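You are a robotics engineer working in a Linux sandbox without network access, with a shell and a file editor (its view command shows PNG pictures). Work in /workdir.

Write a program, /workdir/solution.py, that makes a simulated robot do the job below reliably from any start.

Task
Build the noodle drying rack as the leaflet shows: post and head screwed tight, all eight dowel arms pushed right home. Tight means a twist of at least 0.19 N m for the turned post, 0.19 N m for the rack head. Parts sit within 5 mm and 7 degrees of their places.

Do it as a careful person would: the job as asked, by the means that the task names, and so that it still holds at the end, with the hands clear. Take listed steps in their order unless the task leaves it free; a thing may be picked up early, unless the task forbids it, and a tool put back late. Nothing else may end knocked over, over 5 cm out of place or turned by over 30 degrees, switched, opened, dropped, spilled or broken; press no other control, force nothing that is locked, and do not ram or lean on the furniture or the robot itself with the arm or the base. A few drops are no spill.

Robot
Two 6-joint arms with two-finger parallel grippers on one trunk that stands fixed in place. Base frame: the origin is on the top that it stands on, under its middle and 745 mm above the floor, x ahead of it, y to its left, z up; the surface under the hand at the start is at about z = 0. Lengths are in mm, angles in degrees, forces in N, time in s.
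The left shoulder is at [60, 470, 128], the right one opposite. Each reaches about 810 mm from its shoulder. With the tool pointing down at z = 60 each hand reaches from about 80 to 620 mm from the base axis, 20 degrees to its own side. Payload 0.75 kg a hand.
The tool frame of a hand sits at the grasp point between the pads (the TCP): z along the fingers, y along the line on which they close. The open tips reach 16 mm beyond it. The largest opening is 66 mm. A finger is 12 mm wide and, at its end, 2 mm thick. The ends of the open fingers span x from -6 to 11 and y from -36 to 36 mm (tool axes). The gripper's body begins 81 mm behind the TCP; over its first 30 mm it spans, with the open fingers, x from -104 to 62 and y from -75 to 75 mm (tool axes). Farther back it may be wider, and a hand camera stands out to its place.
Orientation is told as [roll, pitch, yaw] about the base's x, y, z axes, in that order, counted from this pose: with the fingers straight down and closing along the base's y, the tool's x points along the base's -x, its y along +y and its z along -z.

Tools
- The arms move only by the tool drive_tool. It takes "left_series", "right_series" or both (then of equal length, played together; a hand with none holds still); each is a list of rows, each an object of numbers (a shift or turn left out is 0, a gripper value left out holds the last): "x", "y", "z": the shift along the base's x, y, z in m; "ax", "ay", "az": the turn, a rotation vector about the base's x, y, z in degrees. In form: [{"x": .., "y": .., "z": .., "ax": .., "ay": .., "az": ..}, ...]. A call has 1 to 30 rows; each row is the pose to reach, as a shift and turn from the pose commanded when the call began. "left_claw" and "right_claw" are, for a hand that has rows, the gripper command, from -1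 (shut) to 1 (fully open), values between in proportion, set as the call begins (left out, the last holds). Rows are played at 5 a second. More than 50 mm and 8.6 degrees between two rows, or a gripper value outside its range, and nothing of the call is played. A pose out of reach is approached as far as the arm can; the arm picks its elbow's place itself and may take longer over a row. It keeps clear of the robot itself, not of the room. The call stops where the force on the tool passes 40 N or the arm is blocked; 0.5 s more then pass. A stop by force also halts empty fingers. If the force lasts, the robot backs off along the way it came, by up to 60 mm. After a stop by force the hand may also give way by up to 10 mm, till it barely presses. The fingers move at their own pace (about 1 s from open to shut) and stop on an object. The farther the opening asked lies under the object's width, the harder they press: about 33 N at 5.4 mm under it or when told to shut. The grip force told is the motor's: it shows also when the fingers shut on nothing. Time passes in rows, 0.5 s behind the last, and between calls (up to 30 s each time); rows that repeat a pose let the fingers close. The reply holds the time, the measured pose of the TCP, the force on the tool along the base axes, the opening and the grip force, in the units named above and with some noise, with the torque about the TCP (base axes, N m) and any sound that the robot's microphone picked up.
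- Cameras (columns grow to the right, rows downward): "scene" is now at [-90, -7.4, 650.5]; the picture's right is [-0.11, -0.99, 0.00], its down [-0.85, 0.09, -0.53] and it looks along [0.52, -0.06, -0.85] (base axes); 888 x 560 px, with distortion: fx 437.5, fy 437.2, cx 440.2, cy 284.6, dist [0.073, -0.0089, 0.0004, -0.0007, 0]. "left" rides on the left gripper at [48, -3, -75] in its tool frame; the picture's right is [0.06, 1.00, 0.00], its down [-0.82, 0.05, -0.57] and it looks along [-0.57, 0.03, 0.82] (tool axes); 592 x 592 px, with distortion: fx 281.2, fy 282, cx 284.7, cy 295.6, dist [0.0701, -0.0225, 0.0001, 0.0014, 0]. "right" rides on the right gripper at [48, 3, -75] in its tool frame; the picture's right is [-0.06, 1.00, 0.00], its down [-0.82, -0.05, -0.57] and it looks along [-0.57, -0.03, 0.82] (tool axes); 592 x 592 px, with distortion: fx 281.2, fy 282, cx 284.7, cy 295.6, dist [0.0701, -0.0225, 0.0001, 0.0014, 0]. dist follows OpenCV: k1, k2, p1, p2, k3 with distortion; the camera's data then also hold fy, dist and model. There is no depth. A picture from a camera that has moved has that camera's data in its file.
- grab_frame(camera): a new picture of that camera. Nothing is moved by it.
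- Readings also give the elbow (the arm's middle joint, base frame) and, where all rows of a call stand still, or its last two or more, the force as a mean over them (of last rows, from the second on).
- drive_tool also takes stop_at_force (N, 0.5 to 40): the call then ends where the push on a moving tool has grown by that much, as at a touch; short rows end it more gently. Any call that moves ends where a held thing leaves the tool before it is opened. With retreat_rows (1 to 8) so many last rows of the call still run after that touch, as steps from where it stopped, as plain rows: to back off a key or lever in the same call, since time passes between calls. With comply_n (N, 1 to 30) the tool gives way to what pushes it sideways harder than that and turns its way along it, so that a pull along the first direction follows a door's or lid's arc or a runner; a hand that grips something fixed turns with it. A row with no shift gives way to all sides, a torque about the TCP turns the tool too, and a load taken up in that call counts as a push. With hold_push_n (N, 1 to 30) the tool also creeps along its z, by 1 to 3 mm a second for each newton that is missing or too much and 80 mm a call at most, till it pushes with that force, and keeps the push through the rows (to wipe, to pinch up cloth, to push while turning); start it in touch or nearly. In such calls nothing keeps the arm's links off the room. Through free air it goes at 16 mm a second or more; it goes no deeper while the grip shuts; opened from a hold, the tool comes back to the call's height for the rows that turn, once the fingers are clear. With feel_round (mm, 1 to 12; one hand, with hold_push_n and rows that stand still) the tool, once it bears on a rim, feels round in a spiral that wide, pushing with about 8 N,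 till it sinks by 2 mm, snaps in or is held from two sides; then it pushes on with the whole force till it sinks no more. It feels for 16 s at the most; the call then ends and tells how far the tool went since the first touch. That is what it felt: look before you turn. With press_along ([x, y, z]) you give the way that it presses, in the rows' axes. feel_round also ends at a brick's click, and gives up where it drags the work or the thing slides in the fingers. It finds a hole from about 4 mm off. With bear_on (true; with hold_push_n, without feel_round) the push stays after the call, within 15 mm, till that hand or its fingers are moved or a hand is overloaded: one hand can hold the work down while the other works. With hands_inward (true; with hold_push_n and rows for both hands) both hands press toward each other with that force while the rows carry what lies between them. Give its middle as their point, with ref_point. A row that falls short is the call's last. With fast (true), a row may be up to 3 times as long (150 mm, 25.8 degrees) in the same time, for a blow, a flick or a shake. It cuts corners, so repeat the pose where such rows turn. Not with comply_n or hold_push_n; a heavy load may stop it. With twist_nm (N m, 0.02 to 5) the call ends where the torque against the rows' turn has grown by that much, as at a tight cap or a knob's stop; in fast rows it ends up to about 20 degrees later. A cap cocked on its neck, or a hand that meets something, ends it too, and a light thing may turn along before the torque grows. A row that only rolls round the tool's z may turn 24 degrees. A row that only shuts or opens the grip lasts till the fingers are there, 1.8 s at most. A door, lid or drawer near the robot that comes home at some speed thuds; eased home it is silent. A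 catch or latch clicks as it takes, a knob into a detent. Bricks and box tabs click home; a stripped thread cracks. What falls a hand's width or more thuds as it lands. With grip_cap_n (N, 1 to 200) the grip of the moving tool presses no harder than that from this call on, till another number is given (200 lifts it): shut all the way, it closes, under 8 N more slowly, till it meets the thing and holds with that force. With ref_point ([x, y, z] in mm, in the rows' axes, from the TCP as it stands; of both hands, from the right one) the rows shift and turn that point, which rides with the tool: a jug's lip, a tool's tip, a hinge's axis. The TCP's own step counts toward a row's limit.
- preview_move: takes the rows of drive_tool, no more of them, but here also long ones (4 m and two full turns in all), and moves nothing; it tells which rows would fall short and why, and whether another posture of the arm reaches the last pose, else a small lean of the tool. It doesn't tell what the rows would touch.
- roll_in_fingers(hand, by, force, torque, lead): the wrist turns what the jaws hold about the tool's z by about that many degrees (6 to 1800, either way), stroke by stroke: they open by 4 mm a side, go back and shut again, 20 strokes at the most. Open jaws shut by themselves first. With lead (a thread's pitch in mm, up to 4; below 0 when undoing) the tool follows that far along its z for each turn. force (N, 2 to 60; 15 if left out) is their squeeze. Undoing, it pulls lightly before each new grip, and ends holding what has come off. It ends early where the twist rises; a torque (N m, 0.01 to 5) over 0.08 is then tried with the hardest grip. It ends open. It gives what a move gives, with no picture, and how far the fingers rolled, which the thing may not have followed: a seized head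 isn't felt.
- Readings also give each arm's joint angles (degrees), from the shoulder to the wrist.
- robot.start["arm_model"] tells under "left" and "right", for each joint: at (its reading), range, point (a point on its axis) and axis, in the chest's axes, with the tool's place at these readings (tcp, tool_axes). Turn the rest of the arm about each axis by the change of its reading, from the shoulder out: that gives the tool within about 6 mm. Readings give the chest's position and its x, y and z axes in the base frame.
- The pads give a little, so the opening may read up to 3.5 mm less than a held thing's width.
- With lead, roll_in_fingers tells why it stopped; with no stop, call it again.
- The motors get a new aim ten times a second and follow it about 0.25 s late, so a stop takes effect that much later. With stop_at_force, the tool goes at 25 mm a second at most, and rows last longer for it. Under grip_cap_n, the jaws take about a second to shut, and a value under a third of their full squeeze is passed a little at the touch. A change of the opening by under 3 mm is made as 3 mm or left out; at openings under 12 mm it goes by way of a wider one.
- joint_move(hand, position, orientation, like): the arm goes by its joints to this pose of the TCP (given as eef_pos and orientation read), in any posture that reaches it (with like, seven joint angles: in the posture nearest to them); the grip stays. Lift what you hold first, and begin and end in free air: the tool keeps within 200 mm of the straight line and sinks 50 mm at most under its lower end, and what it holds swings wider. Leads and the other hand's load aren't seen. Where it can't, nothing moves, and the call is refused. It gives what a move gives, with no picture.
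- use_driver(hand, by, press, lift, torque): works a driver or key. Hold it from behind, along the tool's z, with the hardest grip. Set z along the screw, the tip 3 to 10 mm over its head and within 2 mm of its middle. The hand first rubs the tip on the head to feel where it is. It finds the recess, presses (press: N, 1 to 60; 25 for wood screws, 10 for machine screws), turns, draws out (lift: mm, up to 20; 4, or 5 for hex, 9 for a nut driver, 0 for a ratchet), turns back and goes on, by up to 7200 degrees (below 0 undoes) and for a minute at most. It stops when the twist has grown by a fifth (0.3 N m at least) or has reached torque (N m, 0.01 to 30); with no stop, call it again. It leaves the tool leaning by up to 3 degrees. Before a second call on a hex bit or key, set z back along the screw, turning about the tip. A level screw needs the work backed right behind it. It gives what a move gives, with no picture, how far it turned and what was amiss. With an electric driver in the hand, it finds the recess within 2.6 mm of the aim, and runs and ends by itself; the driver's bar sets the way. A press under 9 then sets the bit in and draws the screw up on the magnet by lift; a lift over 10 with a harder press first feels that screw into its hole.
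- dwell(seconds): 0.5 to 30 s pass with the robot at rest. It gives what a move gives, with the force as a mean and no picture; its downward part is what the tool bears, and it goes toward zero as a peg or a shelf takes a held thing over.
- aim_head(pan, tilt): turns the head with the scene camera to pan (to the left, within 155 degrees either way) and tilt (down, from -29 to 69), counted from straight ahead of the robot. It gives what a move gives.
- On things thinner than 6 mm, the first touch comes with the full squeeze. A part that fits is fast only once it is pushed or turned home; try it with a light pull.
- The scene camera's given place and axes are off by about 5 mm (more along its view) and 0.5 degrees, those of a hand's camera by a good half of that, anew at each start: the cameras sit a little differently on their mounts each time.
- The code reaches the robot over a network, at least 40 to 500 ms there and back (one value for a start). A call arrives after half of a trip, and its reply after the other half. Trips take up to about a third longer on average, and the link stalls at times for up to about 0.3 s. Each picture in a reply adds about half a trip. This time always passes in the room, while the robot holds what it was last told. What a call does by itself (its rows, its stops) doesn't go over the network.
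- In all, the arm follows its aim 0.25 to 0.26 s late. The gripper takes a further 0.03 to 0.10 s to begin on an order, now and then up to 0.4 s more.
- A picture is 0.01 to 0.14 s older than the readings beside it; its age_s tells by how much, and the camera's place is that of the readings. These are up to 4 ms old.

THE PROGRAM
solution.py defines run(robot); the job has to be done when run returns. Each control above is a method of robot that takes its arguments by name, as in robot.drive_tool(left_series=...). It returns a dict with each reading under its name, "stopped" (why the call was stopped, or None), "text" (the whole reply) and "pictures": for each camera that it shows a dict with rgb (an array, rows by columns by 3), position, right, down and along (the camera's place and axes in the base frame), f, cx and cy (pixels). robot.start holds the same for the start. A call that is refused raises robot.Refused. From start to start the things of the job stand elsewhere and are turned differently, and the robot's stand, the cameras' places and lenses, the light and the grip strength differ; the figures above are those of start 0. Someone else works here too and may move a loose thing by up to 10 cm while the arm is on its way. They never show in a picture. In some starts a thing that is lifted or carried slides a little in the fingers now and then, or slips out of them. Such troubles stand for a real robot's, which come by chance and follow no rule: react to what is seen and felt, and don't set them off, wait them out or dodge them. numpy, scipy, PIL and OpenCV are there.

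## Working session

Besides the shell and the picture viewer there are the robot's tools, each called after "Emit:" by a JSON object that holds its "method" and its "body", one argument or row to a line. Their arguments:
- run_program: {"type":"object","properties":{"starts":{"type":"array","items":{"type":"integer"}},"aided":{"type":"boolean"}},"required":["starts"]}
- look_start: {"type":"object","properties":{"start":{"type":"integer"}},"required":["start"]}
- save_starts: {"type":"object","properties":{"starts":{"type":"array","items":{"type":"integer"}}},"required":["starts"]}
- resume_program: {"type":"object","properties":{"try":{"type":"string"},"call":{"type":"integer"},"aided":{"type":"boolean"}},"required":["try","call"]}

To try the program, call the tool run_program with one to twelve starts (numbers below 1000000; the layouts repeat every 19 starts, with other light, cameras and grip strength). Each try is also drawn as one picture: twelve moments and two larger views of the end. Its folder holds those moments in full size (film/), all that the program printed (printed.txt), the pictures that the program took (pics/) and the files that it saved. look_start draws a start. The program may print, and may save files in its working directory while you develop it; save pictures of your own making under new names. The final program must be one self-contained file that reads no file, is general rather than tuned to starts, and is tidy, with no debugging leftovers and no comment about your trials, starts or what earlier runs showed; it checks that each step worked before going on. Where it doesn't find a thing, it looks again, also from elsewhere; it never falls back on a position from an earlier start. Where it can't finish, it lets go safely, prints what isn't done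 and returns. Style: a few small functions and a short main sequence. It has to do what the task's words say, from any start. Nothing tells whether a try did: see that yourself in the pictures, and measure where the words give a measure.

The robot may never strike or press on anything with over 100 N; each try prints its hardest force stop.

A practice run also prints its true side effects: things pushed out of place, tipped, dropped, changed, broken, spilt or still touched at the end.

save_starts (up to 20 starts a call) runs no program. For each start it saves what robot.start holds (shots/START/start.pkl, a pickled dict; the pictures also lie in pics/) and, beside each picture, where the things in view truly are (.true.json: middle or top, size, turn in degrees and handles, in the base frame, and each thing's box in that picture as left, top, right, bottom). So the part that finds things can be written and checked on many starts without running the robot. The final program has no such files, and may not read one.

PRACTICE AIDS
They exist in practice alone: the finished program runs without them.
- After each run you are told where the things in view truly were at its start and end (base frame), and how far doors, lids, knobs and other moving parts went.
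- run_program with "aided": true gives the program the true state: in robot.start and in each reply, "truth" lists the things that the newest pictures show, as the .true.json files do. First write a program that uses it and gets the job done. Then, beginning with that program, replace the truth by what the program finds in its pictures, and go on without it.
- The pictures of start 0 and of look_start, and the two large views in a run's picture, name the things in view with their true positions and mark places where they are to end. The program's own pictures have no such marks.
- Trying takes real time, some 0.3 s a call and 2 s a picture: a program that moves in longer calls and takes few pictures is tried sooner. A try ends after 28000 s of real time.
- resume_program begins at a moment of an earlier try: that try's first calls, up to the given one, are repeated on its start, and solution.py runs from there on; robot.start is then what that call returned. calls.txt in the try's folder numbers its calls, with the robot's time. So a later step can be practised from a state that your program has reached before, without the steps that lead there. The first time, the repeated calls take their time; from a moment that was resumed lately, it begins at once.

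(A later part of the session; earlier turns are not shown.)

View /workdir/v/m0.png

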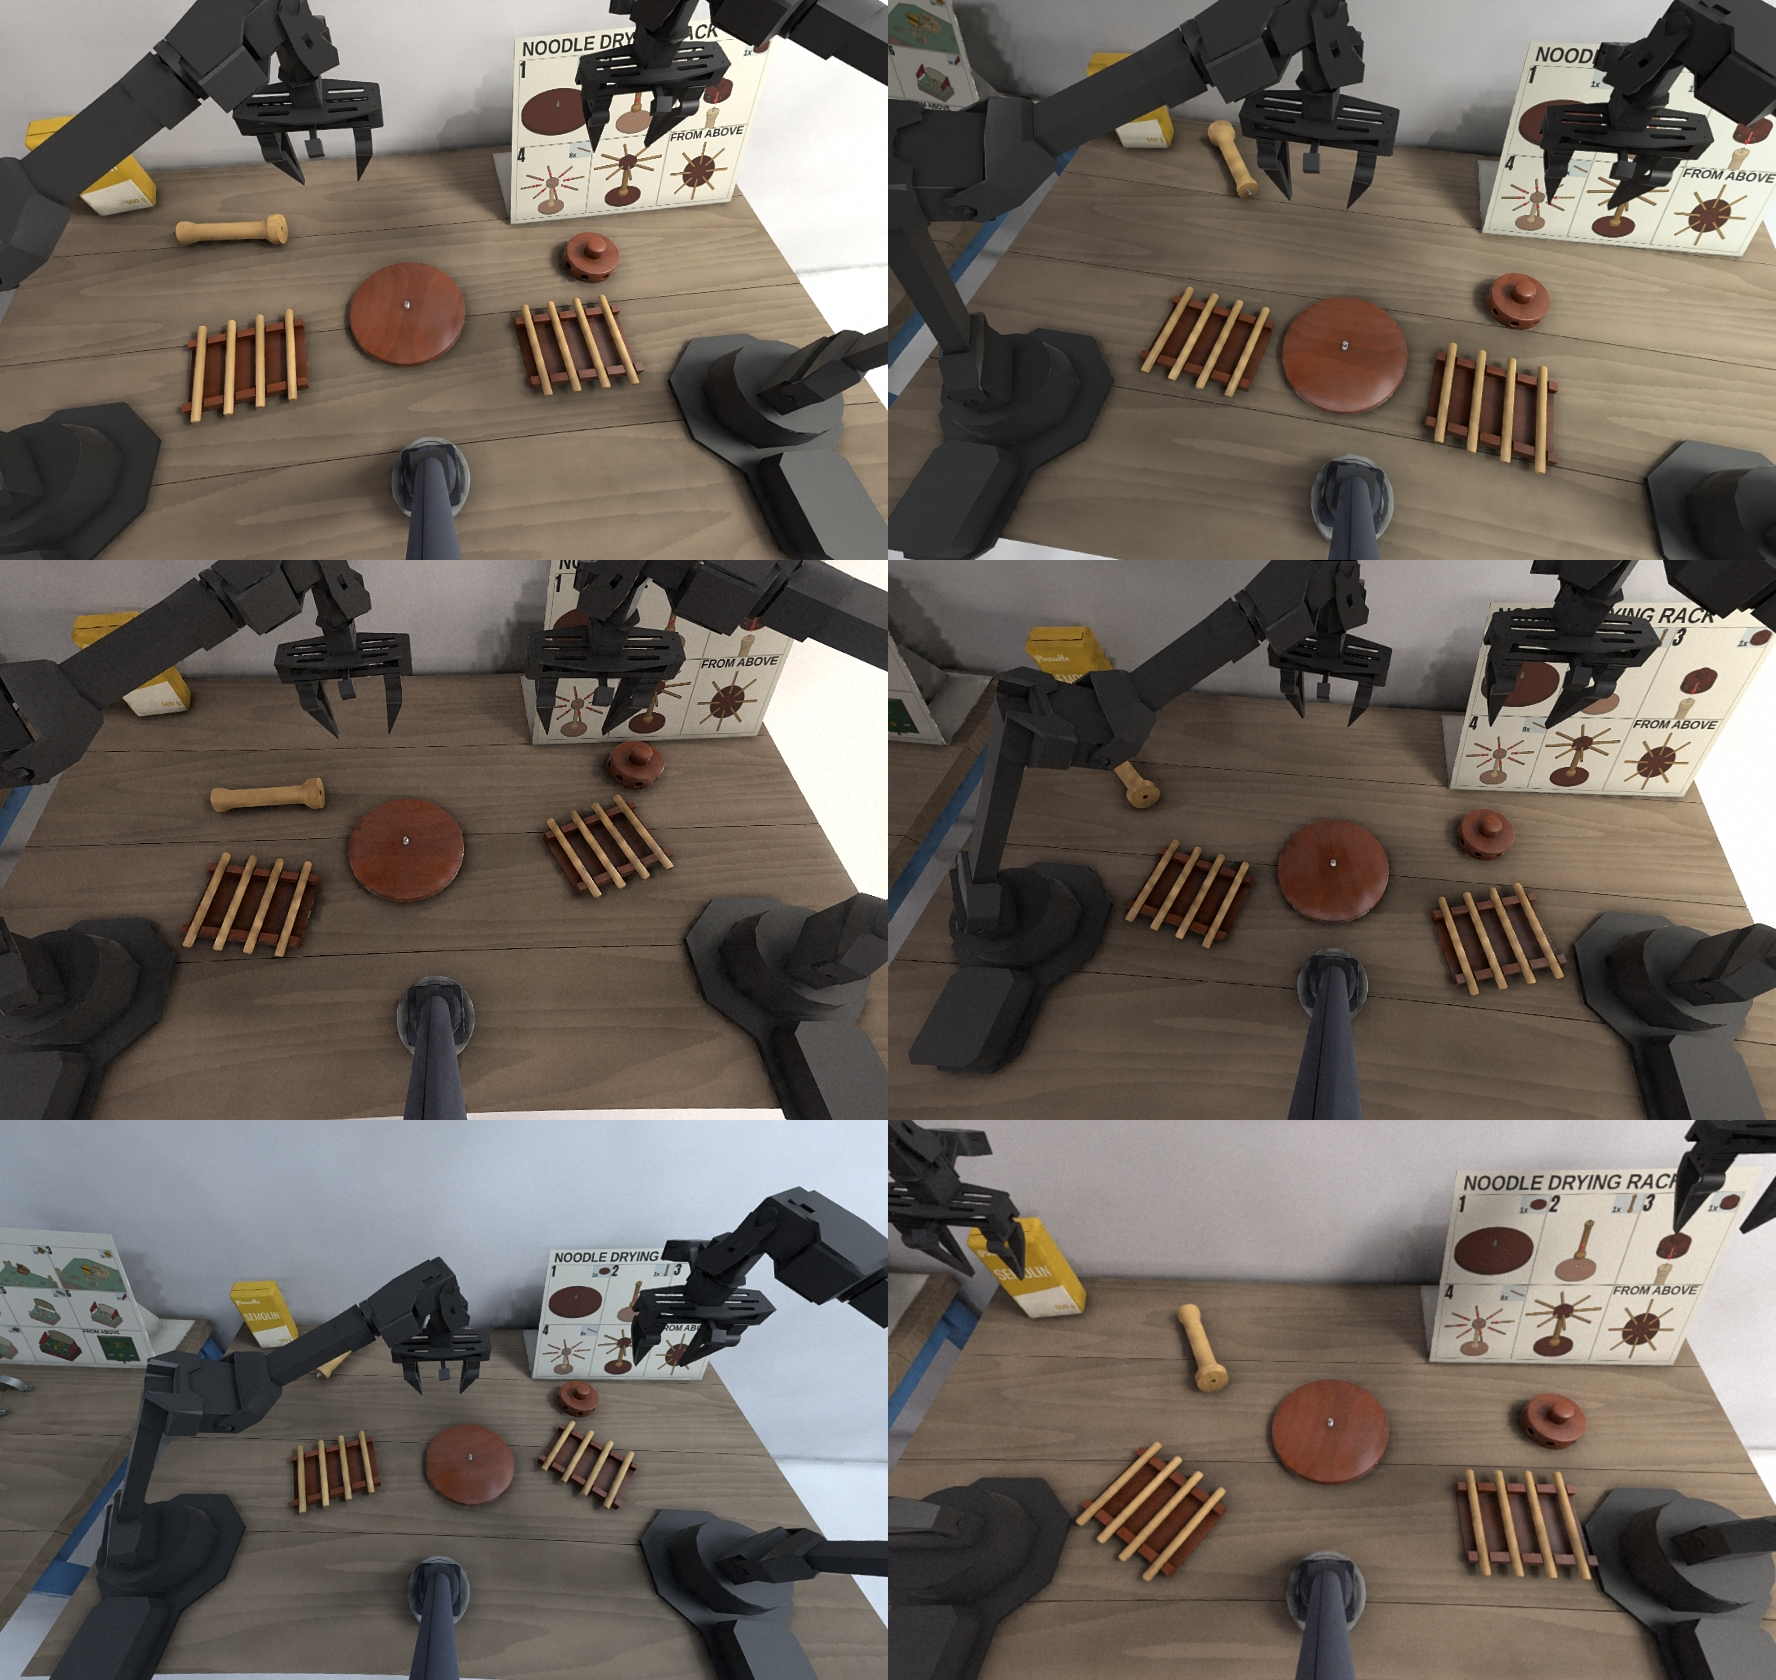

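View /workdir/v/m6.png

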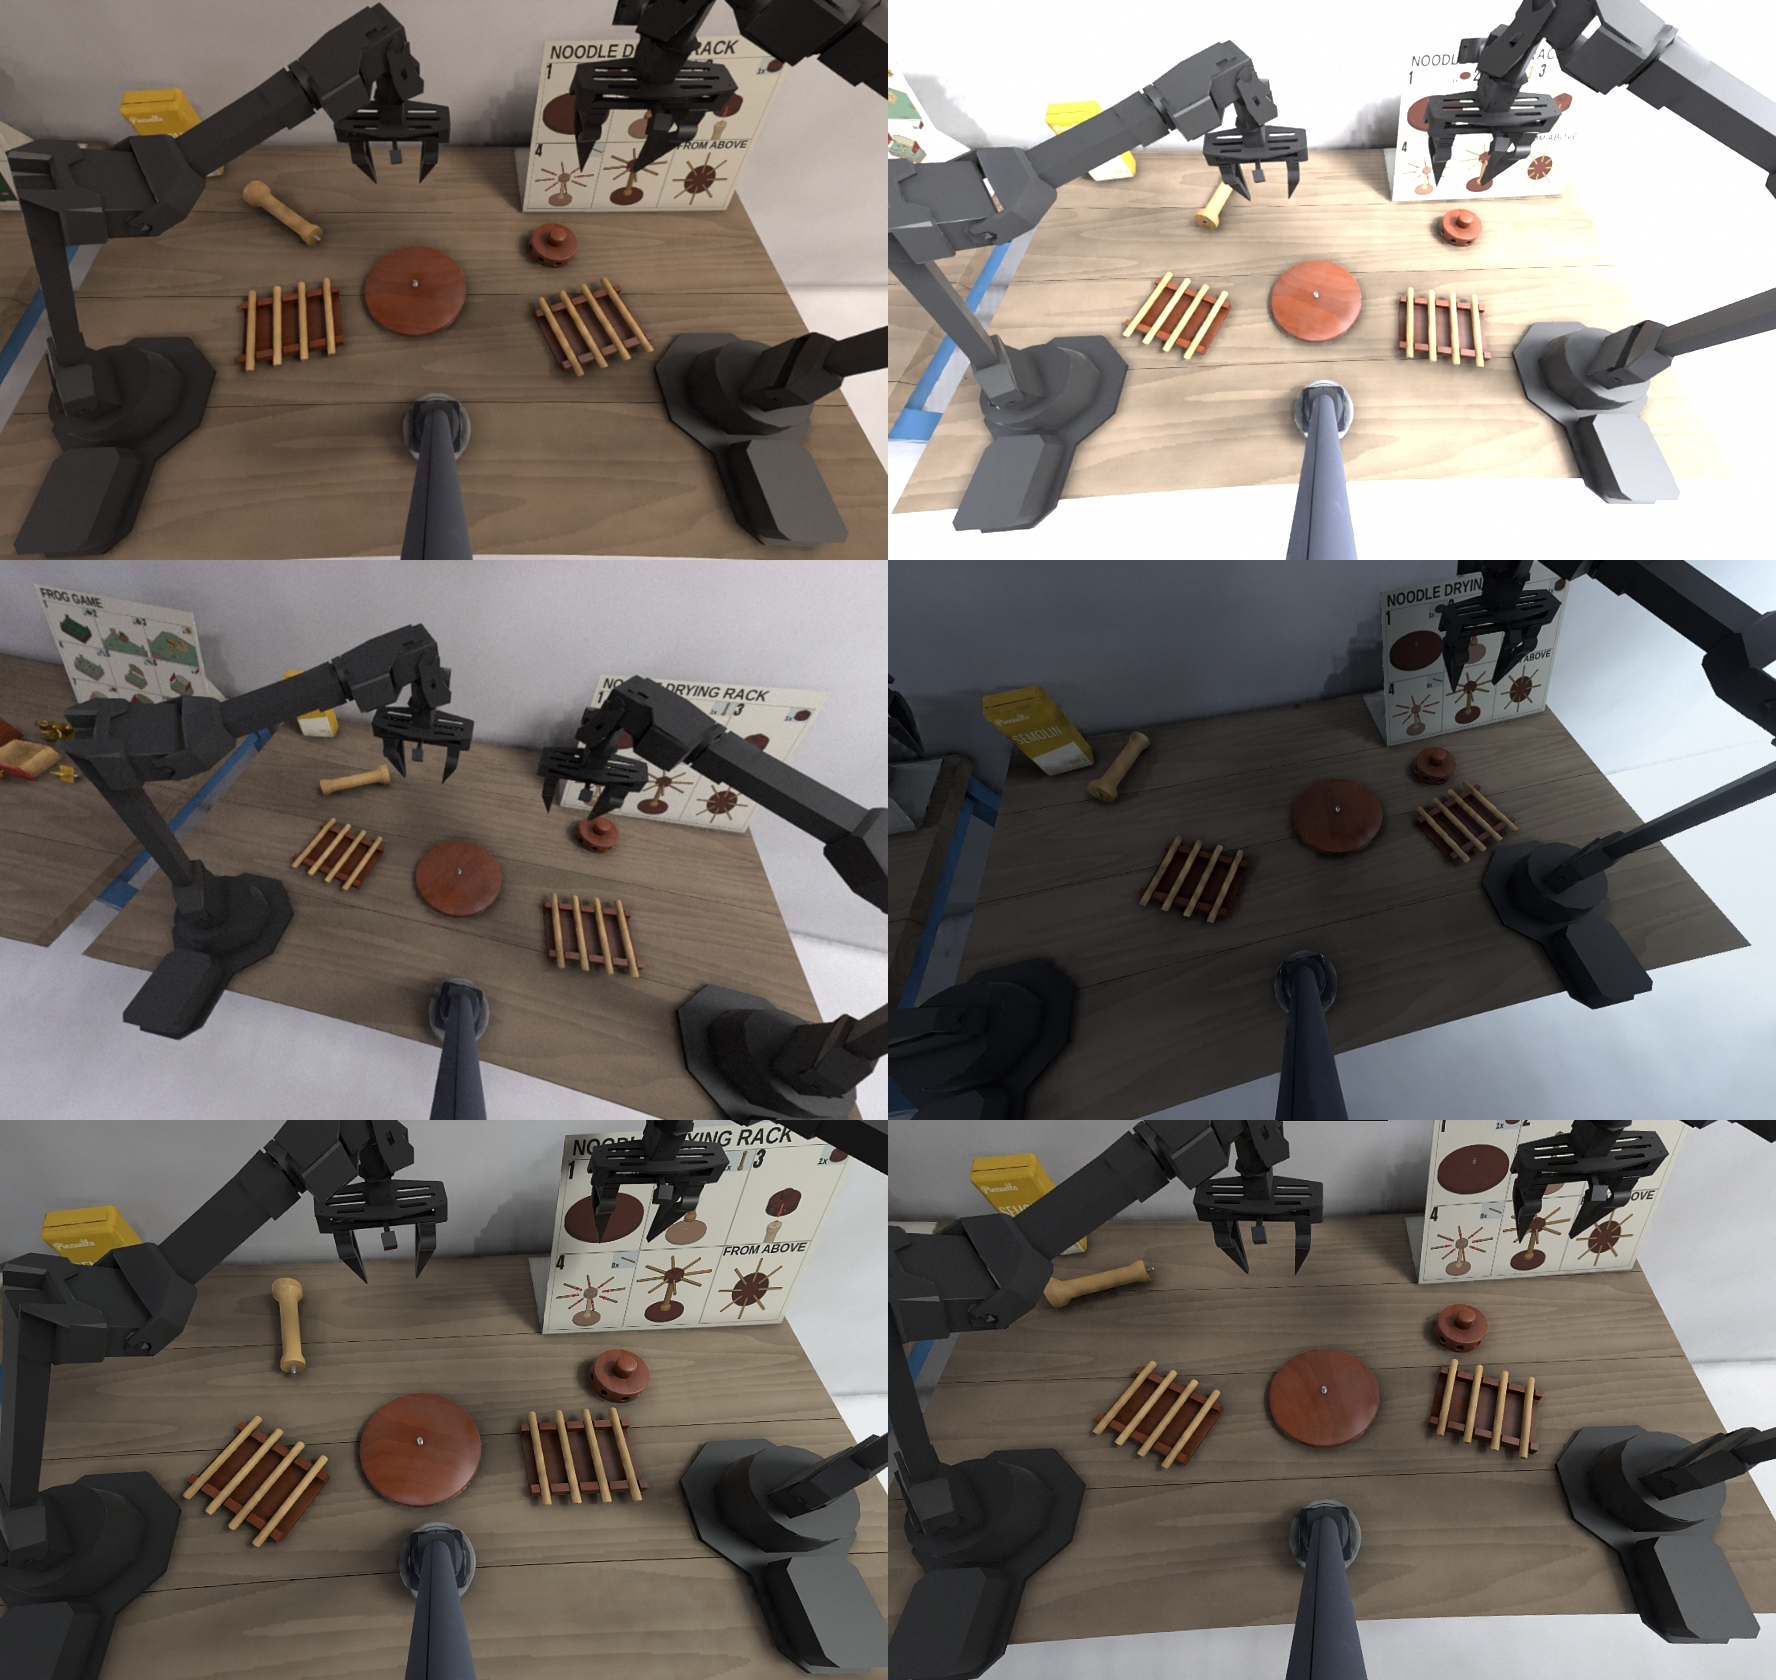

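```bash
cd /workdir; python3 -c "
import json,pickle
for s in range(19):
    t=json.load(open(f'shots/{s}/pics/000_scene.true.json'))['things']
    d=pickle.load(open(f'shots/{s}/start.pkl','rb'))
    print('---',s,d['left_eef_pos'],d['right_eef_pos'],d['head pan, tilt'],d['pictures']['scene']['position'], d['arm_model']['left']['point'][1], d['arm_model']['right']['point'][1])
    nd=0
    for x in t:
        if x['name']=='dowel arm':
            nd+=1
            if nd>1: continue
        print('  ',x['name'],x['centre'],x['size'],x['yaw'],x['tilt'])
    print('   n dowels',nd)
"
```

```text
--- 0 [339.6, 95.9, 259.7] [343.1, -288.3, 265.3] [-6.1, 58.3] [-90.   -7.4 650.5] [60.0, 470.0, 0.0] [60.0, -470.0, 0.0]
   noodle rack foot [260.0, 13.0, 20.0] [190.0, 190.0, 40.0] 165.0 0
   dowel arm [190.0, 326.0, 20.0] [150.0, 12.0, 12.0] 6.0 10
   turned post [453.0, 318.0, 23.0] [52.0, 52.0, 189.0] 85.0 92
   rack head [327.0, -314.0, 28.0] [90.0, 90.0, 55.0] -118.0 0
   rack leaflet [524.0, -404.0, 133.0] [420.0, 193.0, 265.0] -90.0 0
   dowel rest [170.0, -246.0, 10.0] [170.0, 112.0, 20.0] -89.0 0
   dowel rest [198.0, 261.0, 10.0] [170.0, 112.0, 20.0] -84.0 0
   n dowels 8
--- 1 [274.7, 88.0, 276.3] [354.8, -219.9, 240.7] [10.1, 57.1] [-89.3  12.7 652. ] [60.0, 470.0, 0.0] [60.0, -470.0, 0.0]
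   noodle rack foot [203.0, 40.0, 20.0] [190.0, 190.0, 40.0] 87.0 0
   dowel arm [191.0, 313.0, 20.0] [150.0, 12.0, 12.0] -7.0 10
   turned post [562.0, 317.0, 23.0] [52.0, 52.0, 189.0] -145.0 92
   rack head [338.0, -219.0, 28.0] [90.0, 90.0, 55.0] 172.0 0
   dowel rest [159.0, -177.0, 10.0] [170.0, 112.0, 20.0] -96.0 0
   rack leaflet [587.0, -374.0, 133.0] [420.0, 193.0, 265.0] -88.0 0
   dowel rest [184.0, 248.0, 10.0] [170.0, 112.0, 20.0] -97.0 0
   n dowels 8
--- 2 [343.3, 79.7, 215.4] [300.7, -184.8, 252.9] [-2.6, 60.3] [-92.1  -3.  648.2] [60.0, 470.0, 0.0] [60.0, -470.0, 0.0]
   noodle rack foot [268.0, 41.0, 20.0] [190.0, 190.0, 40.0] 90.0 0
   dowel arm [186.0, 337.0, 20.0] [150.0, 12.0, 12.0] -9.0 10
   turned post [368.0, 283.0, 23.0] [52.0, 52.0, 189.0] 92.0 92
   rack head [421.0, -374.0, 28.0] [90.0, 90.0, 55.0] 85.0 0
   dowel rest [259.0, -289.0, 10.0] [170.0, 112.0, 20.0] -70.0 0
   dowel rest [176.0, 272.0, 10.0] [170.0, 112.0, 20.0] -99.0 0
   rack leaflet [586.0, -410.0, 133.0] [420.0, 193.0, 265.0] -90.0 0
   n dowels 8
--- 3 [350.1, 42.2, 214.7] [293.8, -196.8, 290.0] [5.7, 62.5] [-95.    6.5 645.5] [60.0, 470.0, 0.0] [60.0, -470.0, 0.0]
   noodle rack foot [194.0, 15.0, 20.0] [190.0, 190.0, 40.0] 15.0 0
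   dowel arm [145.0, 308.0, 20.0] [150.0, 12.0, 12.0] -14.0 10
   turned post [364.0, 432.0, 23.0] [52.0, 52.0, 189.0] 45.0 92
   rack head [283.0, -248.0, 28.0] [90.0, 90.0, 55.0] 159.0 0
   dowel rest [100.0, -249.0, 10.0] [170.0, 112.0, 20.0] -74.0 0
   rack leaflet [490.0, -400.0, 133.0] [420.0, 193.0, 265.0] -88.0 0
   dowel rest [129.0, 245.0, 10.0] [170.0, 112.0, 20.0] -104.0 0
   n dowels 8
--- 4 [288.1, 8.7, 215.1] [299.4, -335.1, 286.0] [2.1, 53.6] [-84.3   2.8 656.6] [60.0, 470.0, 0.0] [60.0, -470.0, 0.0]
   noodle rack foot [245.0, -58.0, 20.0] [190.0, 190.0, 40.0] 105.0 0
   dowel arm [196.0, 287.0, 20.0] [150.0, 12.0, 12.0] 18.0 10
   turned post [548.0, 282.0, 23.0] [52.0, 52.0, 189.0] 63.0 92
   rack head [422.0, -324.0, 28.0] [90.0, 90.0, 55.0] 175.0 0
   dowel rest [252.0, -308.0, 10.0] [170.0, 112.0, 20.0] -125.0 0
   dowel rest [216.0, 225.0, 10.0] [170.0, 112.0, 20.0] -72.0 0
   rack leaflet [596.0, -436.0, 133.0] [420.0, 193.0, 265.0] -89.0 0
   n dowels 8
--- 5 [395.6, 469.4, 203.8] [354.7, -419.7, 326.2] [1.0, 58.6] [-90.    1.3 650.1] [60.0, 470.0, 0.0] [60.0, -470.0, 0.0]
   noodle rack foot [251.0, -2.0, 20.0] [190.0, 190.0, 40.0] 165.0 0
   dowel arm [153.0, 306.0, 20.0] [150.0, 12.0, 12.0] -34.0 10
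   turned post [416.0, 235.0, 23.0] [52.0, 52.0, 189.0] 24.0 92
   rack head [270.0, -363.0, 28.0] [90.0, 90.0, 55.0] 72.0 0
   fine semolina bag [515.0, 520.0, 85.0] [100.0, 60.0, 170.0] -80.0 0
   rack leaflet [491.0, -391.0, 133.0] [420.0, 193.0, 265.0] -90.0 0
   dowel rest [116.0, 252.0, 10.0] [170.0, 112.0, 20.0] -124.0 0
   dowel rest [103.0, -279.0, 10.0] [170.0, 112.0, 20.0] -90.0 0
   n dowels 8
--- 6 [346.5, 63.0, 215.6] [277.8, -218.9, 305.0] [-0.2, 60.8] [-9.260e+01 -2.000e-01  6.476e+02] [60.0, 470.0, 0.0] [60.0, -470.0, 0.0]
   noodle rack foot [252.0, 39.0, 20.0] [190.0, 190.0, 40.0] 85.0 0
   dowel arm [170.0, 320.0, 20.0] [150.0, 12.0, 12.0] 11.0 10
   turned post [418.0, 305.0, 23.0] [52.0, 52.0, 189.0] -128.0 92
   rack head [346.0, -233.0, 28.0] [90.0, 90.0, 55.0] -175.0 0
   dowel rest [175.0, -277.0, 10.0] [170.0, 112.0, 20.0] -72.0 0
   dowel rest [183.0, 256.0, 10.0] [170.0, 112.0, 20.0] -79.0 0
   rack leaflet [536.0, -397.0, 133.0] [420.0, 193.0, 265.0] -90.0 0
   n dowels 8
--- 7 [339.6, 93.5, 215.7] [284.5, -210.6, 293.4] [-1.9, 61.0] [-92.8  -2.2 647.4] [60.0, 470.0, 0.0] [60.0, -470.0, 0.0]
   noodle rack foot [227.0, 10.0, 20.0] [190.0, 190.0, 40.0] 68.0 0
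   dowel arm [224.0, 349.0, 20.0] [150.0, 12.0, 12.0] -22.0 10
   turned post [516.0, 237.0, 23.0] [52.0, 52.0, 189.0] -16.0 92
   rack head [400.0, -331.0, 28.0] [90.0, 90.0, 55.0] -168.0 0
   dowel rest [156.0, -242.0, 10.0] [170.0, 112.0, 20.0] -99.0 0
   dowel rest [199.0, 289.0, 10.0] [170.0, 112.0, 20.0] -112.0 0
   rack leaflet [597.0, -395.0, 133.0] [420.0, 193.0, 265.0] -89.0 0
   n dowels 8
--- 8 [321.1, 145.8, 255.0] [331.5, -120.1, 216.4] [13.6, 56.0] [-89.   17.3 653.5] [60.0, 470.0, 0.0] [60.0, -470.0, 0.0]
   noodle rack foot [264.0, 54.0, 20.0] [190.0, 190.0, 40.0] 150.0 0
   dowel arm [268.0, 397.0, 20.0] [150.0, 12.0, 12.0] -11.0 10
   turned post [472.0, 385.0, 23.0] [52.0, 52.0, 189.0] 119.0 92
   rack head [454.0, -244.0, 28.0] [90.0, 90.0, 55.0] 172.0 0
   dowel rest [201.0, -226.0, 10.0] [170.0, 112.0, 20.0] -82.0 0
   dowel rest [255.0, 333.0, 10.0] [170.0, 112.0, 20.0] -101.0 0
   rack leaflet [639.0, -366.0, 133.0] [420.0, 193.0, 265.0] -88.0 0
   n dowels 8
--- 9 [396.9, 468.9, 270.4] [348.2, -362.5, 275.2] [-14.6, 60.8] [-94.7 -17.  647.5] [60.0, 470.0, 0.0] [60.0, -470.0, 0.0]
   noodle rack foot [321.0, -138.0, 20.0] [190.0, 190.0, 40.0] 1.0 0
   dowel arm [274.0, 224.0, 20.0] [150.0, 12.0, 12.0] -29.0 10
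   turned post [565.0, 297.0, 23.0] [52.0, 52.0, 189.0] 62.0 92
   rack head [393.0, -388.0, 28.0] [90.0, 90.0, 55.0] 179.0 0
   fine semolina bag [615.0, 420.0, 85.0] [100.0, 60.0, 170.0] -80.0 0
   dowel rest [238.0, -394.0, 10.0] [170.0, 112.0, 20.0] -72.0 0
   rack leaflet [591.0, -514.0, 133.0] [420.0, 193.0, 265.0] -88.0 0
   dowel rest [243.0, 167.0, 10.0] [170.0, 112.0, 20.0] -119.0 0
   n dowels 8
--- 10 [350.0, 40.5, 215.3] [400.1, -284.8, 216.9] [-3.4, 61.6] [-93.7  -3.9 646.6] [60.0, 470.0, 0.0] [60.0, -470.0, 0.0]
   noodle rack foot [176.0, 18.0, 20.0] [190.0, 190.0, 40.0] -106.0 0
   dowel arm [176.0, 314.0, 20.0] [150.0, 12.0, 12.0] -34.0 10
   turned post [412.0, 241.0, 23.0] [52.0, 52.0, 189.0] -171.0 92
   rack head [284.0, -320.0, 28.0] [90.0, 90.0, 55.0] 179.0 0
   rack leaflet [481.0, -423.0, 133.0] [420.0, 193.0, 265.0] -91.0 0
   dowel rest [146.0, -228.0, 10.0] [170.0, 112.0, 20.0] -90.0 0
   dowel rest [139.0, 260.0, 10.0] [170.0, 112.0, 20.0] -124.0 0
   n dowels 8
--- 11 [346.3, 60.9, 215.9] [356.0, -314.4, 240.9] [-2.8, 63.3] [-95.7  -3.  644.7] [60.0, 470.0, 0.0] [60.0, -470.0, 0.0]
   noodle rack foot [238.0, -7.0, 20.0] [190.0, 190.0, 40.0] -163.0 0
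   dowel arm [246.0, 326.0, 20.0] [150.0, 12.0, 12.0] -28.0 10
   turned post [498.0, 409.0, 23.0] [52.0, 52.0, 189.0] 17.0 92
   rack head [365.0, -265.0, 28.0] [90.0, 90.0, 55.0] 168.0 0
   dowel rest [201.0, -278.0, 10.0] [170.0, 112.0, 20.0] -109.0 0
   rack leaflet [587.0, -414.0, 133.0] [420.0, 193.0, 265.0] -89.0 0
   dowel rest [215.0, 268.0, 10.0] [170.0, 112.0, 20.0] -118.0 0
   n dowels 8
--- 12 [341.2, 86.7, 215.5] [314.5, -275.5, 291.4] [7.4, 58.4] [-90.4   9.2 650.3] [60.0, 470.0, 0.0] [60.0, -470.0, 0.0]
   noodle rack foot [217.0, 10.0, 20.0] [190.0, 190.0, 40.0] 136.0 0
   dowel arm [182.0, 330.0, 20.0] [150.0, 12.0, 12.0] -20.0 10
   turned post [415.0, 338.0, 23.0] [52.0, 52.0, 189.0] 64.0 92
   rack head [320.0, -270.0, 28.0] [90.0, 90.0, 55.0] 180.0 0
   rack leaflet [481.0, -376.0, 133.0] [420.0, 193.0, 265.0] -89.0 0
   dowel rest [163.0, -266.0, 10.0] [170.0, 112.0, 20.0] -111.0 0
   dowel rest [159.0, 269.0, 10.0] [170.0, 112.0, 20.0] -110.0 0
   n dowels 8
--- 13 [345.8, 67.5, 215.5] [279.4, -216.7, 308.1] [-1.6, 48.2] [-79.   -2.2 663.9] [60.0, 470.0, 0.0] [60.0, -470.0, 0.0]
   noodle rack foot [276.0, -54.0, 20.0] [190.0, 190.0, 40.0] 167.0 0
   dowel arm [275.0, 274.0, 20.0] [150.0, 12.0, 12.0] 4.0 10
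   turned post [307.0, 332.0, 23.0] [52.0, 52.0, 189.0] -27.0 92
   rack head [447.0, -243.0, 28.0] [90.0, 90.0, 55.0] -173.0 0
   dowel rest [280.0, 209.0, 10.0] [170.0, 112.0, 20.0] -86.0 0
   dowel rest [298.0, -317.0, 10.0] [170.0, 112.0, 20.0] -72.0 0
   n dowels 8
--- 14 [287.9, 11.4, 215.4] [321.6, -267.6, 276.9] [-2.4, 60.0] [-91.6  -2.8 648.5] [60.0, 470.0, 0.0] [60.0, -470.0, 0.0]
   noodle rack foot [210.0, -21.0, 20.0] [190.0, 190.0, 40.0] 13.0 0
   dowel arm [166.0, 298.0, 20.0] [150.0, 12.0, 12.0] 7.0 10
   turned post [374.0, 352.0, 23.0] [52.0, 52.0, 189.0] 55.0 92
   rack head [328.0, -265.0, 28.0] [90.0, 90.0, 55.0] -179.0 0
   rack leaflet [486.0, -410.0, 133.0] [420.0, 193.0, 265.0] -90.0 0
   dowel rest [160.0, -287.0, 10.0] [170.0, 112.0, 20.0] -65.0 0
   dowel rest [173.0, 233.0, 10.0] [170.0, 112.0, 20.0] -83.0 0
   n dowels 8
--- 15 [358.1, 214.7, 217.2] [332.4, -118.3, 216.9] [10.5, 52.8] [-84.8  13.9 657.6] [60.0, 470.0, 0.0] [60.0, -470.0, 0.0]
   noodle rack foot [535.0, 260.0, 20.0] [190.0, 190.0, 40.0] -102.0 0
   dowel arm [197.0, 275.0, 20.0] [150.0, 12.0, 12.0] -3.0 10
   turned post [396.0, 499.0, 23.0] [52.0, 52.0, 189.0] -102.0 92
   rack head [464.0, -247.0, 28.0] [90.0, 90.0, 55.0] 177.0 0
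   dowel rest [297.0, -205.0, 10.0] [170.0, 112.0, 20.0] -97.0 0
   dowel rest [193.0, 210.0, 10.0] [170.0, 112.0, 20.0] -93.0 0
   rack leaflet [644.0, -349.0, 133.0] [420.0, 193.0, 265.0] -90.0 0
   n dowels 8
--- 16 [338.2, 97.8, 215.9] [302.0, -183.4, 280.8] [18.5, 56.3] [-91.1  23.1 653. ] [60.0, 470.0, 0.0] [60.0, -470.0, 0.0]
   noodle rack foot [209.0, 18.0, 20.0] [190.0, 190.0, 40.0] 96.0 0
   dowel arm [193.0, 320.0, 20.0] [150.0, 12.0, 12.0] 14.0 10
   turned post [385.0, 442.0, 23.0] [52.0, 52.0, 189.0] -150.0 92
   rack head [382.0, -185.0, 28.0] [90.0, 90.0, 55.0] 174.0 0
   dowel rest [231.0, -214.0, 10.0] [170.0, 112.0, 20.0] -96.0 0
   dowel rest [209.0, 257.0, 10.0] [170.0, 112.0, 20.0] -76.0 0
   rack leaflet [636.0, -265.0, 133.0] [420.0, 193.0, 265.0] -89.0 0
   n dowels 8
--- 17 [345.8, 68.3, 215.2] [319.5, -269.0, 275.9] [8.1, 63.7] [-96.8   9.1 644.3] [60.0, 470.0, 0.0] [60.0, -470.0, 0.0]
   noodle rack foot [227.0, 17.0, 20.0] [190.0, 190.0, 40.0] 7.0 0
   dowel arm [71.0, 302.0, 20.0] [150.0, 12.0, 12.0] -2.0 10
   turned post [292.0, 390.0, 23.0] [52.0, 52.0, 189.0] 95.0 92
   rack head [308.0, -240.0, 28.0] [90.0, 90.0, 55.0] -180.0 0
   rack leaflet [486.0, -385.0, 133.0] [420.0, 193.0, 265.0] -91.0 0
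   dowel rest [140.0, -254.0, 10.0] [170.0, 112.0, 20.0] -117.0 0
   dowel rest [69.0, 237.0, 10.0] [170.0, 112.0, 20.0] -92.0 0
   n dowels 8
--- 18 [345.5, 70.5, 215.7] [323.5, -265.0, 286.5] [-4.4, 61.2] [-93.2  -5.1 647.1] [60.0, 470.0, 0.0] [60.0, -470.0, 0.0]
   noodle rack foot [281.0, -12.0, 20.0] [190.0, 190.0, 40.0] 150.0 0
   dowel arm [128.0, 322.0, 20.0] [150.0, 12.0, 12.0] 10.0 10
   turned post [522.0, 341.0, 23.0] [52.0, 52.0, 189.0] -114.0 92
   rack head [418.0, -258.0, 28.0] [90.0, 90.0, 55.0] -179.0 0
   dowel rest [253.0, -296.0, 10.0] [170.0, 112.0, 20.0] -52.0 0
   dowel rest [139.0, 257.0, 10.0] [170.0, 112.0, 20.0] -80.0 0
   rack leaflet [588.0, -407.0, 133.0] [420.0, 193.0, 265.0] -90.0 0
   n dowels 8
```

```bash
cd /workdir; python3 -c "
from PIL import Image
im=Image.new('RGB',(888*2,560*4))
for i,s in enumerate(range(12,19)):
    im.paste(Image.open(f'shots/{s}/pics/000_scene.png'),((i%2)*888,(i//2)*560))
a=Image.open('shots/5/pics/000_scene.png').crop((530,40,888,265)).resize((888,560),Image.LANCZOS)
im.paste(a,(888,560*3))
im.save('v/m12.png')
"
```

```text
(no output)
```

View /workdir/v/m12.png

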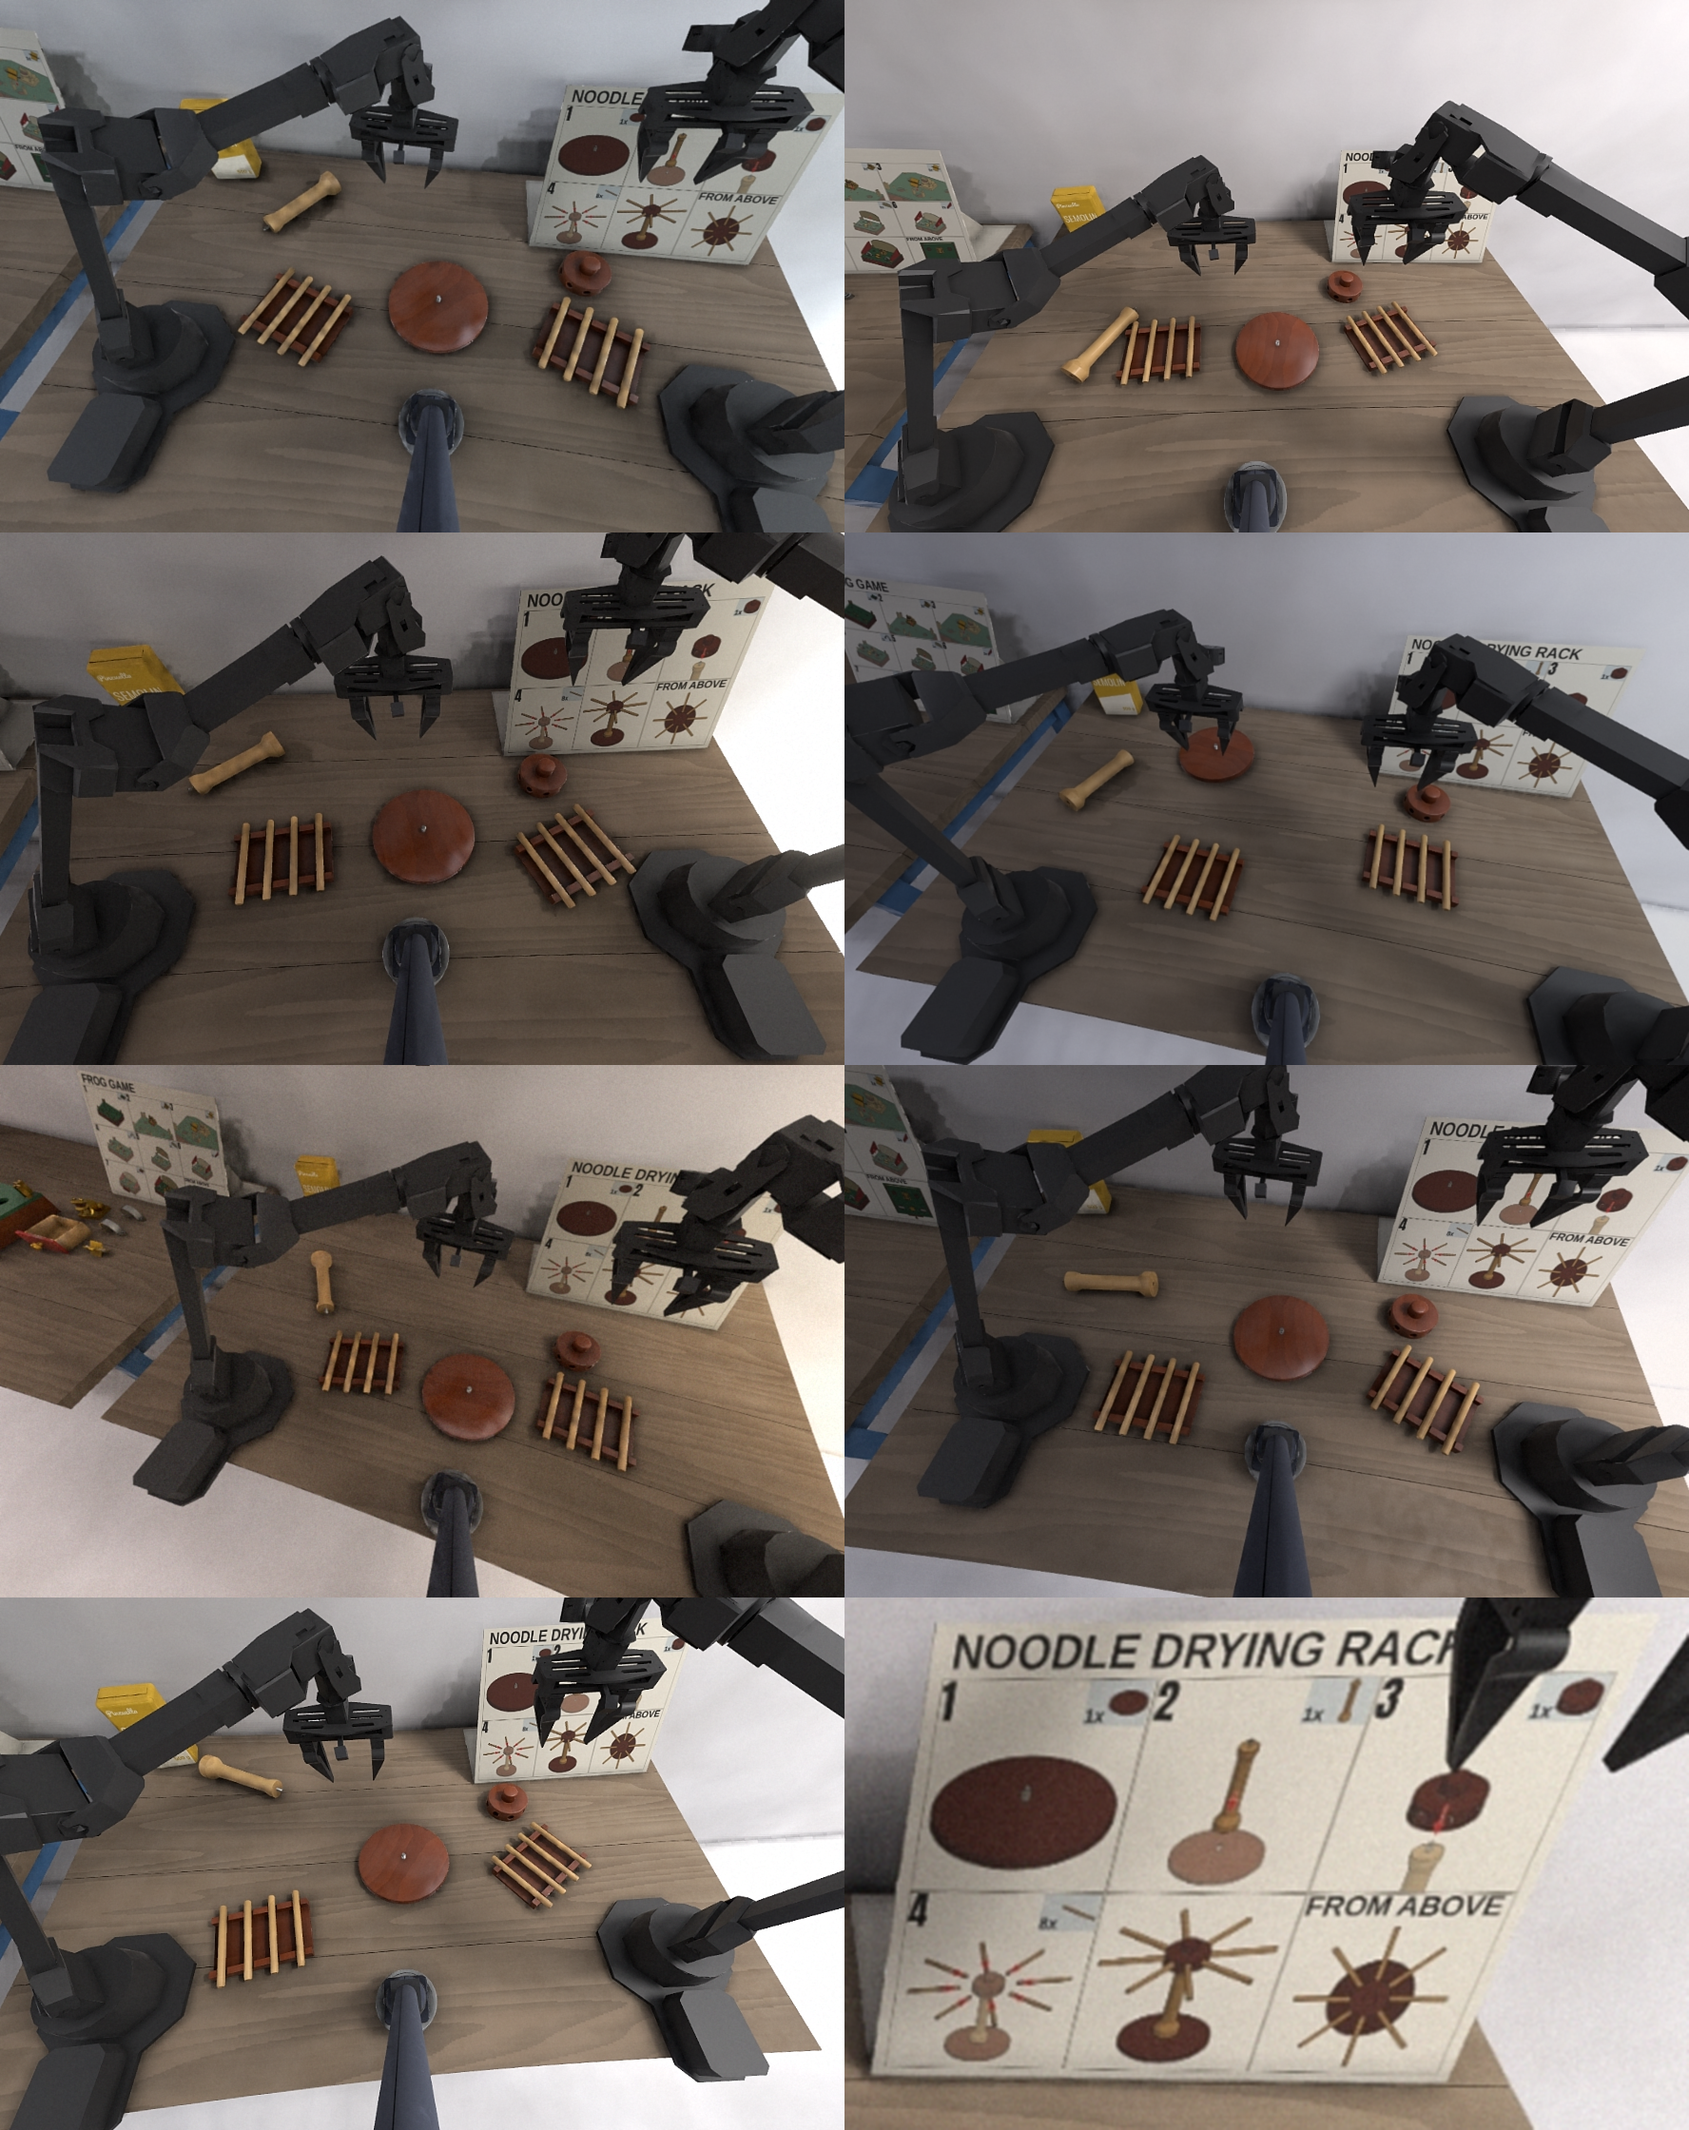

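```bash
cd /workdir; cat > solution.py <<'EOF'
import numpy as np, time, os, pickle
from scipy.spatial.transform import Rotation as Rot
R0=np.diag([-1.,1,-1])
def pose(r,h):
    return np.array(r[h+'_eef_pos']), Rot.from_euler('xyz',r[h+'_orientation'],degrees=True).as_matrix()@R0
class A:
    def __init__(s,robot):
        s.robot=robot; s.r=robot.start
        s.cmd={h:pose(s.r,h) for h in('left','right')}
    def go(s,h,p,e,**kw):
        R=Rot.from_euler('xyz',e,degrees=True).as_matrix()@R0
        p0,Rc=s.cmd[h]
        d=np.array(p,float)-p0; rv=Rot.from_matrix(R@Rc.T).as_rotvec(degrees=True)
        n=int(max(1,np.ceil(np.linalg.norm(d)/30),np.ceil(np.linalg.norm(rv)/7)))
        rows=[dict(zip(('x','y','z','ax','ay','az'),map(float,np.r_[d/1000,rv]*(i+1)/n))) for i in range(n)]
        t=time.time()
        s.r=s.robot.drive_tool(**{h+'_series':rows},**kw)
        s.cmd[h]=(np.array(p,float),R)
        print('GO',h,p,e,'real',round(time.time()-t,2),list(s.r['pictures']))
        print({k:v for k,v in s.r.items() if k.startswith(h) or k in('stopped','time_s')})
        return s.r
def run(robot):
    print(os.getcwd(),os.listdir('.'),[m for m in dir(robot) if not m.startswith('_')])
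    print(robot.start['truth'])
    a=A(robot)
    r=a.go('left',[300,60,120],[0,0,0])
    print(r['text']); print(r.keys()); print(r.get('truth'))
    t=time.time(); r=robot.grab_frame(camera='left'); print(time.time()-t,r.keys(), r['text'])
    r=robot.dwell(seconds=1); print(r['text'])
    r=a.go('left',[453,318,150],[0,0,0]); robot.grab_frame(camera='left')
    r=a.go('left',[453,318,110],[0,0,85]); robot.grab_frame(camera='left')
    r=a.go('right',[327,-314,130],[0,0,0]); robot.grab_frame(camera='right')
    r=a.go('right',[300,-200,120],[0,0,90]); robot.grab_frame(camera='right')
    r=a.go('right',[200,-246,100],[0,0,0]); robot.grab_frame(camera='right')
    robot.grab_frame(camera='scene')
    print(robot.preview_move(left_series=[dict(x=0.5)]))
EOF
```

```text
(no output)
```

Emit:
{"method": "run_program", "body": {
  "starts": [0],
  "aided": true
}}

```text
start 0: the program ran to its end; ended at 19 s after 15 calls; force stops 0; side effects: none; picture: runs/002_start0/film.png
truly, at the start (base frame, mm): noodle rack foot middle [260.0, 13.0, 20.0], turned 165.0 degrees; dowel arm middle [190.0, 326.0, 20.0], turned 6.0 degrees; dowel arm middle [195.0, 283.0, 20.0], turned 6.0 degrees; dowel arm middle [200.0, 241.0, 20.0], turned 6.0 degrees; dowel arm middle [205.0, 196.0, 20.0], turned 6.0 degrees; dowel arm middle [168.0, -180.0, 20.0], turned 1.0 degrees; dowel arm middle [169.0, -223.0, 20.0], turned 1.0 degrees; dowel arm middle [170.0, -266.0, 20.0], turned 1.0 degrees; dowel arm middle [171.0, -309.0, 20.0], turned 1.0 degrees; turned post middle [453.0, 318.0, 23.0], turned 85.0 degrees; rack head middle [327.0, -314.0, 28.0], turned -118.0 degrees; rack leaflet middle [524.0, -404.0, 133.0], turned -90.0 degrees; dowel rest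 middle [170.0, -246.0, 10.0], turned -89.0 degrees; dowel rest middle [198.0, 261.0, 10.0], turned -84.0 degrees
truly, at the end (base frame, mm): noodle rack foot middle [260.0, 13.0, 20.0], turned 165.0 degrees; dowel arm middle [190.0, 326.0, 20.0], turned 6.0 degrees; dowel arm middle [195.0, 283.0, 20.0], turned 6.0 degrees; dowel arm middle [200.0, 241.0, 20.0], turned 6.0 degrees; dowel arm middle [205.0, 196.0, 20.0], turned 6.0 degrees; dowel arm middle [168.0, -180.0, 20.0], turned 1.0 degrees; dowel arm middle [169.0, -223.0, 20.0], turned 1.0 degrees; dowel arm middle [170.0, -266.0, 20.0], turned 1.0 degrees; dowel arm middle [171.0, -309.0, 20.0], turned 1.0 degrees; turned post middle [453.0, 318.0, 23.0], turned 85.0 degrees; rack head middle [327.0, -314.0, 28.0], turned -118.0 degrees; dowel rest middle [170.0, -246.0, 10.0], turned -89.0 degrees; fine semolina bag middle [565.0, 520.0, 85.0], turned -80.0 degrees; dowel rest middle [198.0, 261.0, 10.0], turned -84.0 degrees; rack leaflet middle [524.0, -404.0, 133.0], turned -90.0 degrees
t joints allow a turn about the tool's z of": [110.0, -230.0]}
{'stopped': None, 'text': 'left hand would fall short: row 1 (row 1: the arm is stretched; short by 334.0 mm and 0.0 degrees; no clear posture reaches the last pose from here)', 'left hand would fall short': 'row 1 (row 1: the arm is stretched; short by 334.0 mm and 0.0 degrees; no clear posture reaches the last pose from here)', 'truth': [{'name': 'noodle rack foot', 'centre': [260.0, 13.0, 20.0], 'size': [190.0, 190.0, 40.0], 'yaw': 165.0, 'tilt': 0, 'foot_top_z': [0.0, 40.0]}, {'name': 'dowel arm', 'centre': [190.0, 326.0, 20.0], 'size': [150.0, 12.0, 12.0], 'yaw': 6.0, 'tilt': 10, 'foot_top_z': [13.0, 27.0]}, {'name': 'dowel arm', 'centre': [195.0,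 283.0, 20.0], 'size': [150.0, 12.0, 12.0], 'yaw': 6.0, 'tilt': 10, 'foot_top_z': [13.0, 27.0]}, {'name': 'dowel arm', 'centre': [200.0, 241.0, 20.0], 'size': [150.0, 12.0, 12.0], 'yaw': 6.0, 'tilt': 10, 'foot_top_z': [13.0, 27.0]}, {'name': 'dowel arm', 'centre': [205.0, 196.0, 20.0], 'size': [150.0, 12.0, 12.0], 'yaw': 6.0, 'tilt': 10, 'foot_top_z': [13.0, 27.0]}, {'name': 'dowel arm', 'centre': [168.0, -180.0, 20.0], 'size': [150.0, 12.0, 12.0], 'yaw': 1.0, 'tilt': 10, 'foot_top_z': [13.0, 27.0]}, {'name': 'dowel arm', 'centre': [169.0, -223.0, 20.0], 'size': [150.0, 12.0, 12.0], 'yaw': 1.0, 'tilt': 10, 'foot_top_z': [13.0, 27.0]}, {'name': 'dowel arm', 'centre': [170.0, -266.0, 20.0], 'size': [150.0, 12.0, 12.0], 'yaw': 1.0, 'tilt': 10, 'foot_top_z': [13.0, 27.0]}, {'name': 'dowel arm', 'centre': [171.0, -309.0, 20.0], 'size': [150.0, 12.0, 12.0], 'yaw': 1.0, 'tilt': 10, 'foot_top_z': [13.0, 27.0]}, {'name': 'turned post', 'centre': [453.0, 318.0, 23.0], 'size': [52.0, 52.0, 189.0], 'yaw': 85.0, 'tilt': 92, 'foot_top_z': [-7.0, 53.0]}, {'name': 'rack head', 'centre': [327.0, -314.0, 28.0], 'size': [90.0, 90.0, 55.0], 'yaw': -118.0, 'tilt': 0, 'foot_top_z': [0.0, 55.0]}, {'name': 'dowel rest', 'centre': [170.0, -246.0, 10.0], 'size': [170.0, 112.0, 20.0], 'yaw': -89.0, 'tilt': 0, 'foot_top_z': [0.0, 20.0]}, {'name': 'fine semolina bag', 'centre': [565.0, 520.0, 85.0], 'size': [100.0, 60.0, 170.0], 'yaw': -80.0, 'tilt': 0, 'foot_top_z': [0.0, 170.0]}, {'name': 'dowel rest', 'centre': [198.0, 261.0, 10.0], 'size': [170.0, 112.0, 20.0], 'yaw': -84.0, 'tilt': 0, 'foot_top_z': [0.0, 20.0]}, {'name': 'rack leaflet', 'centre': [524.0, -404.0, 133.0], 'size': [420.0, 193.0, 265.0], 'yaw': -90.0, 'tilt': 0, 'foot_top_z': [0.0, 265.0]}], 'pictures': {}}
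```

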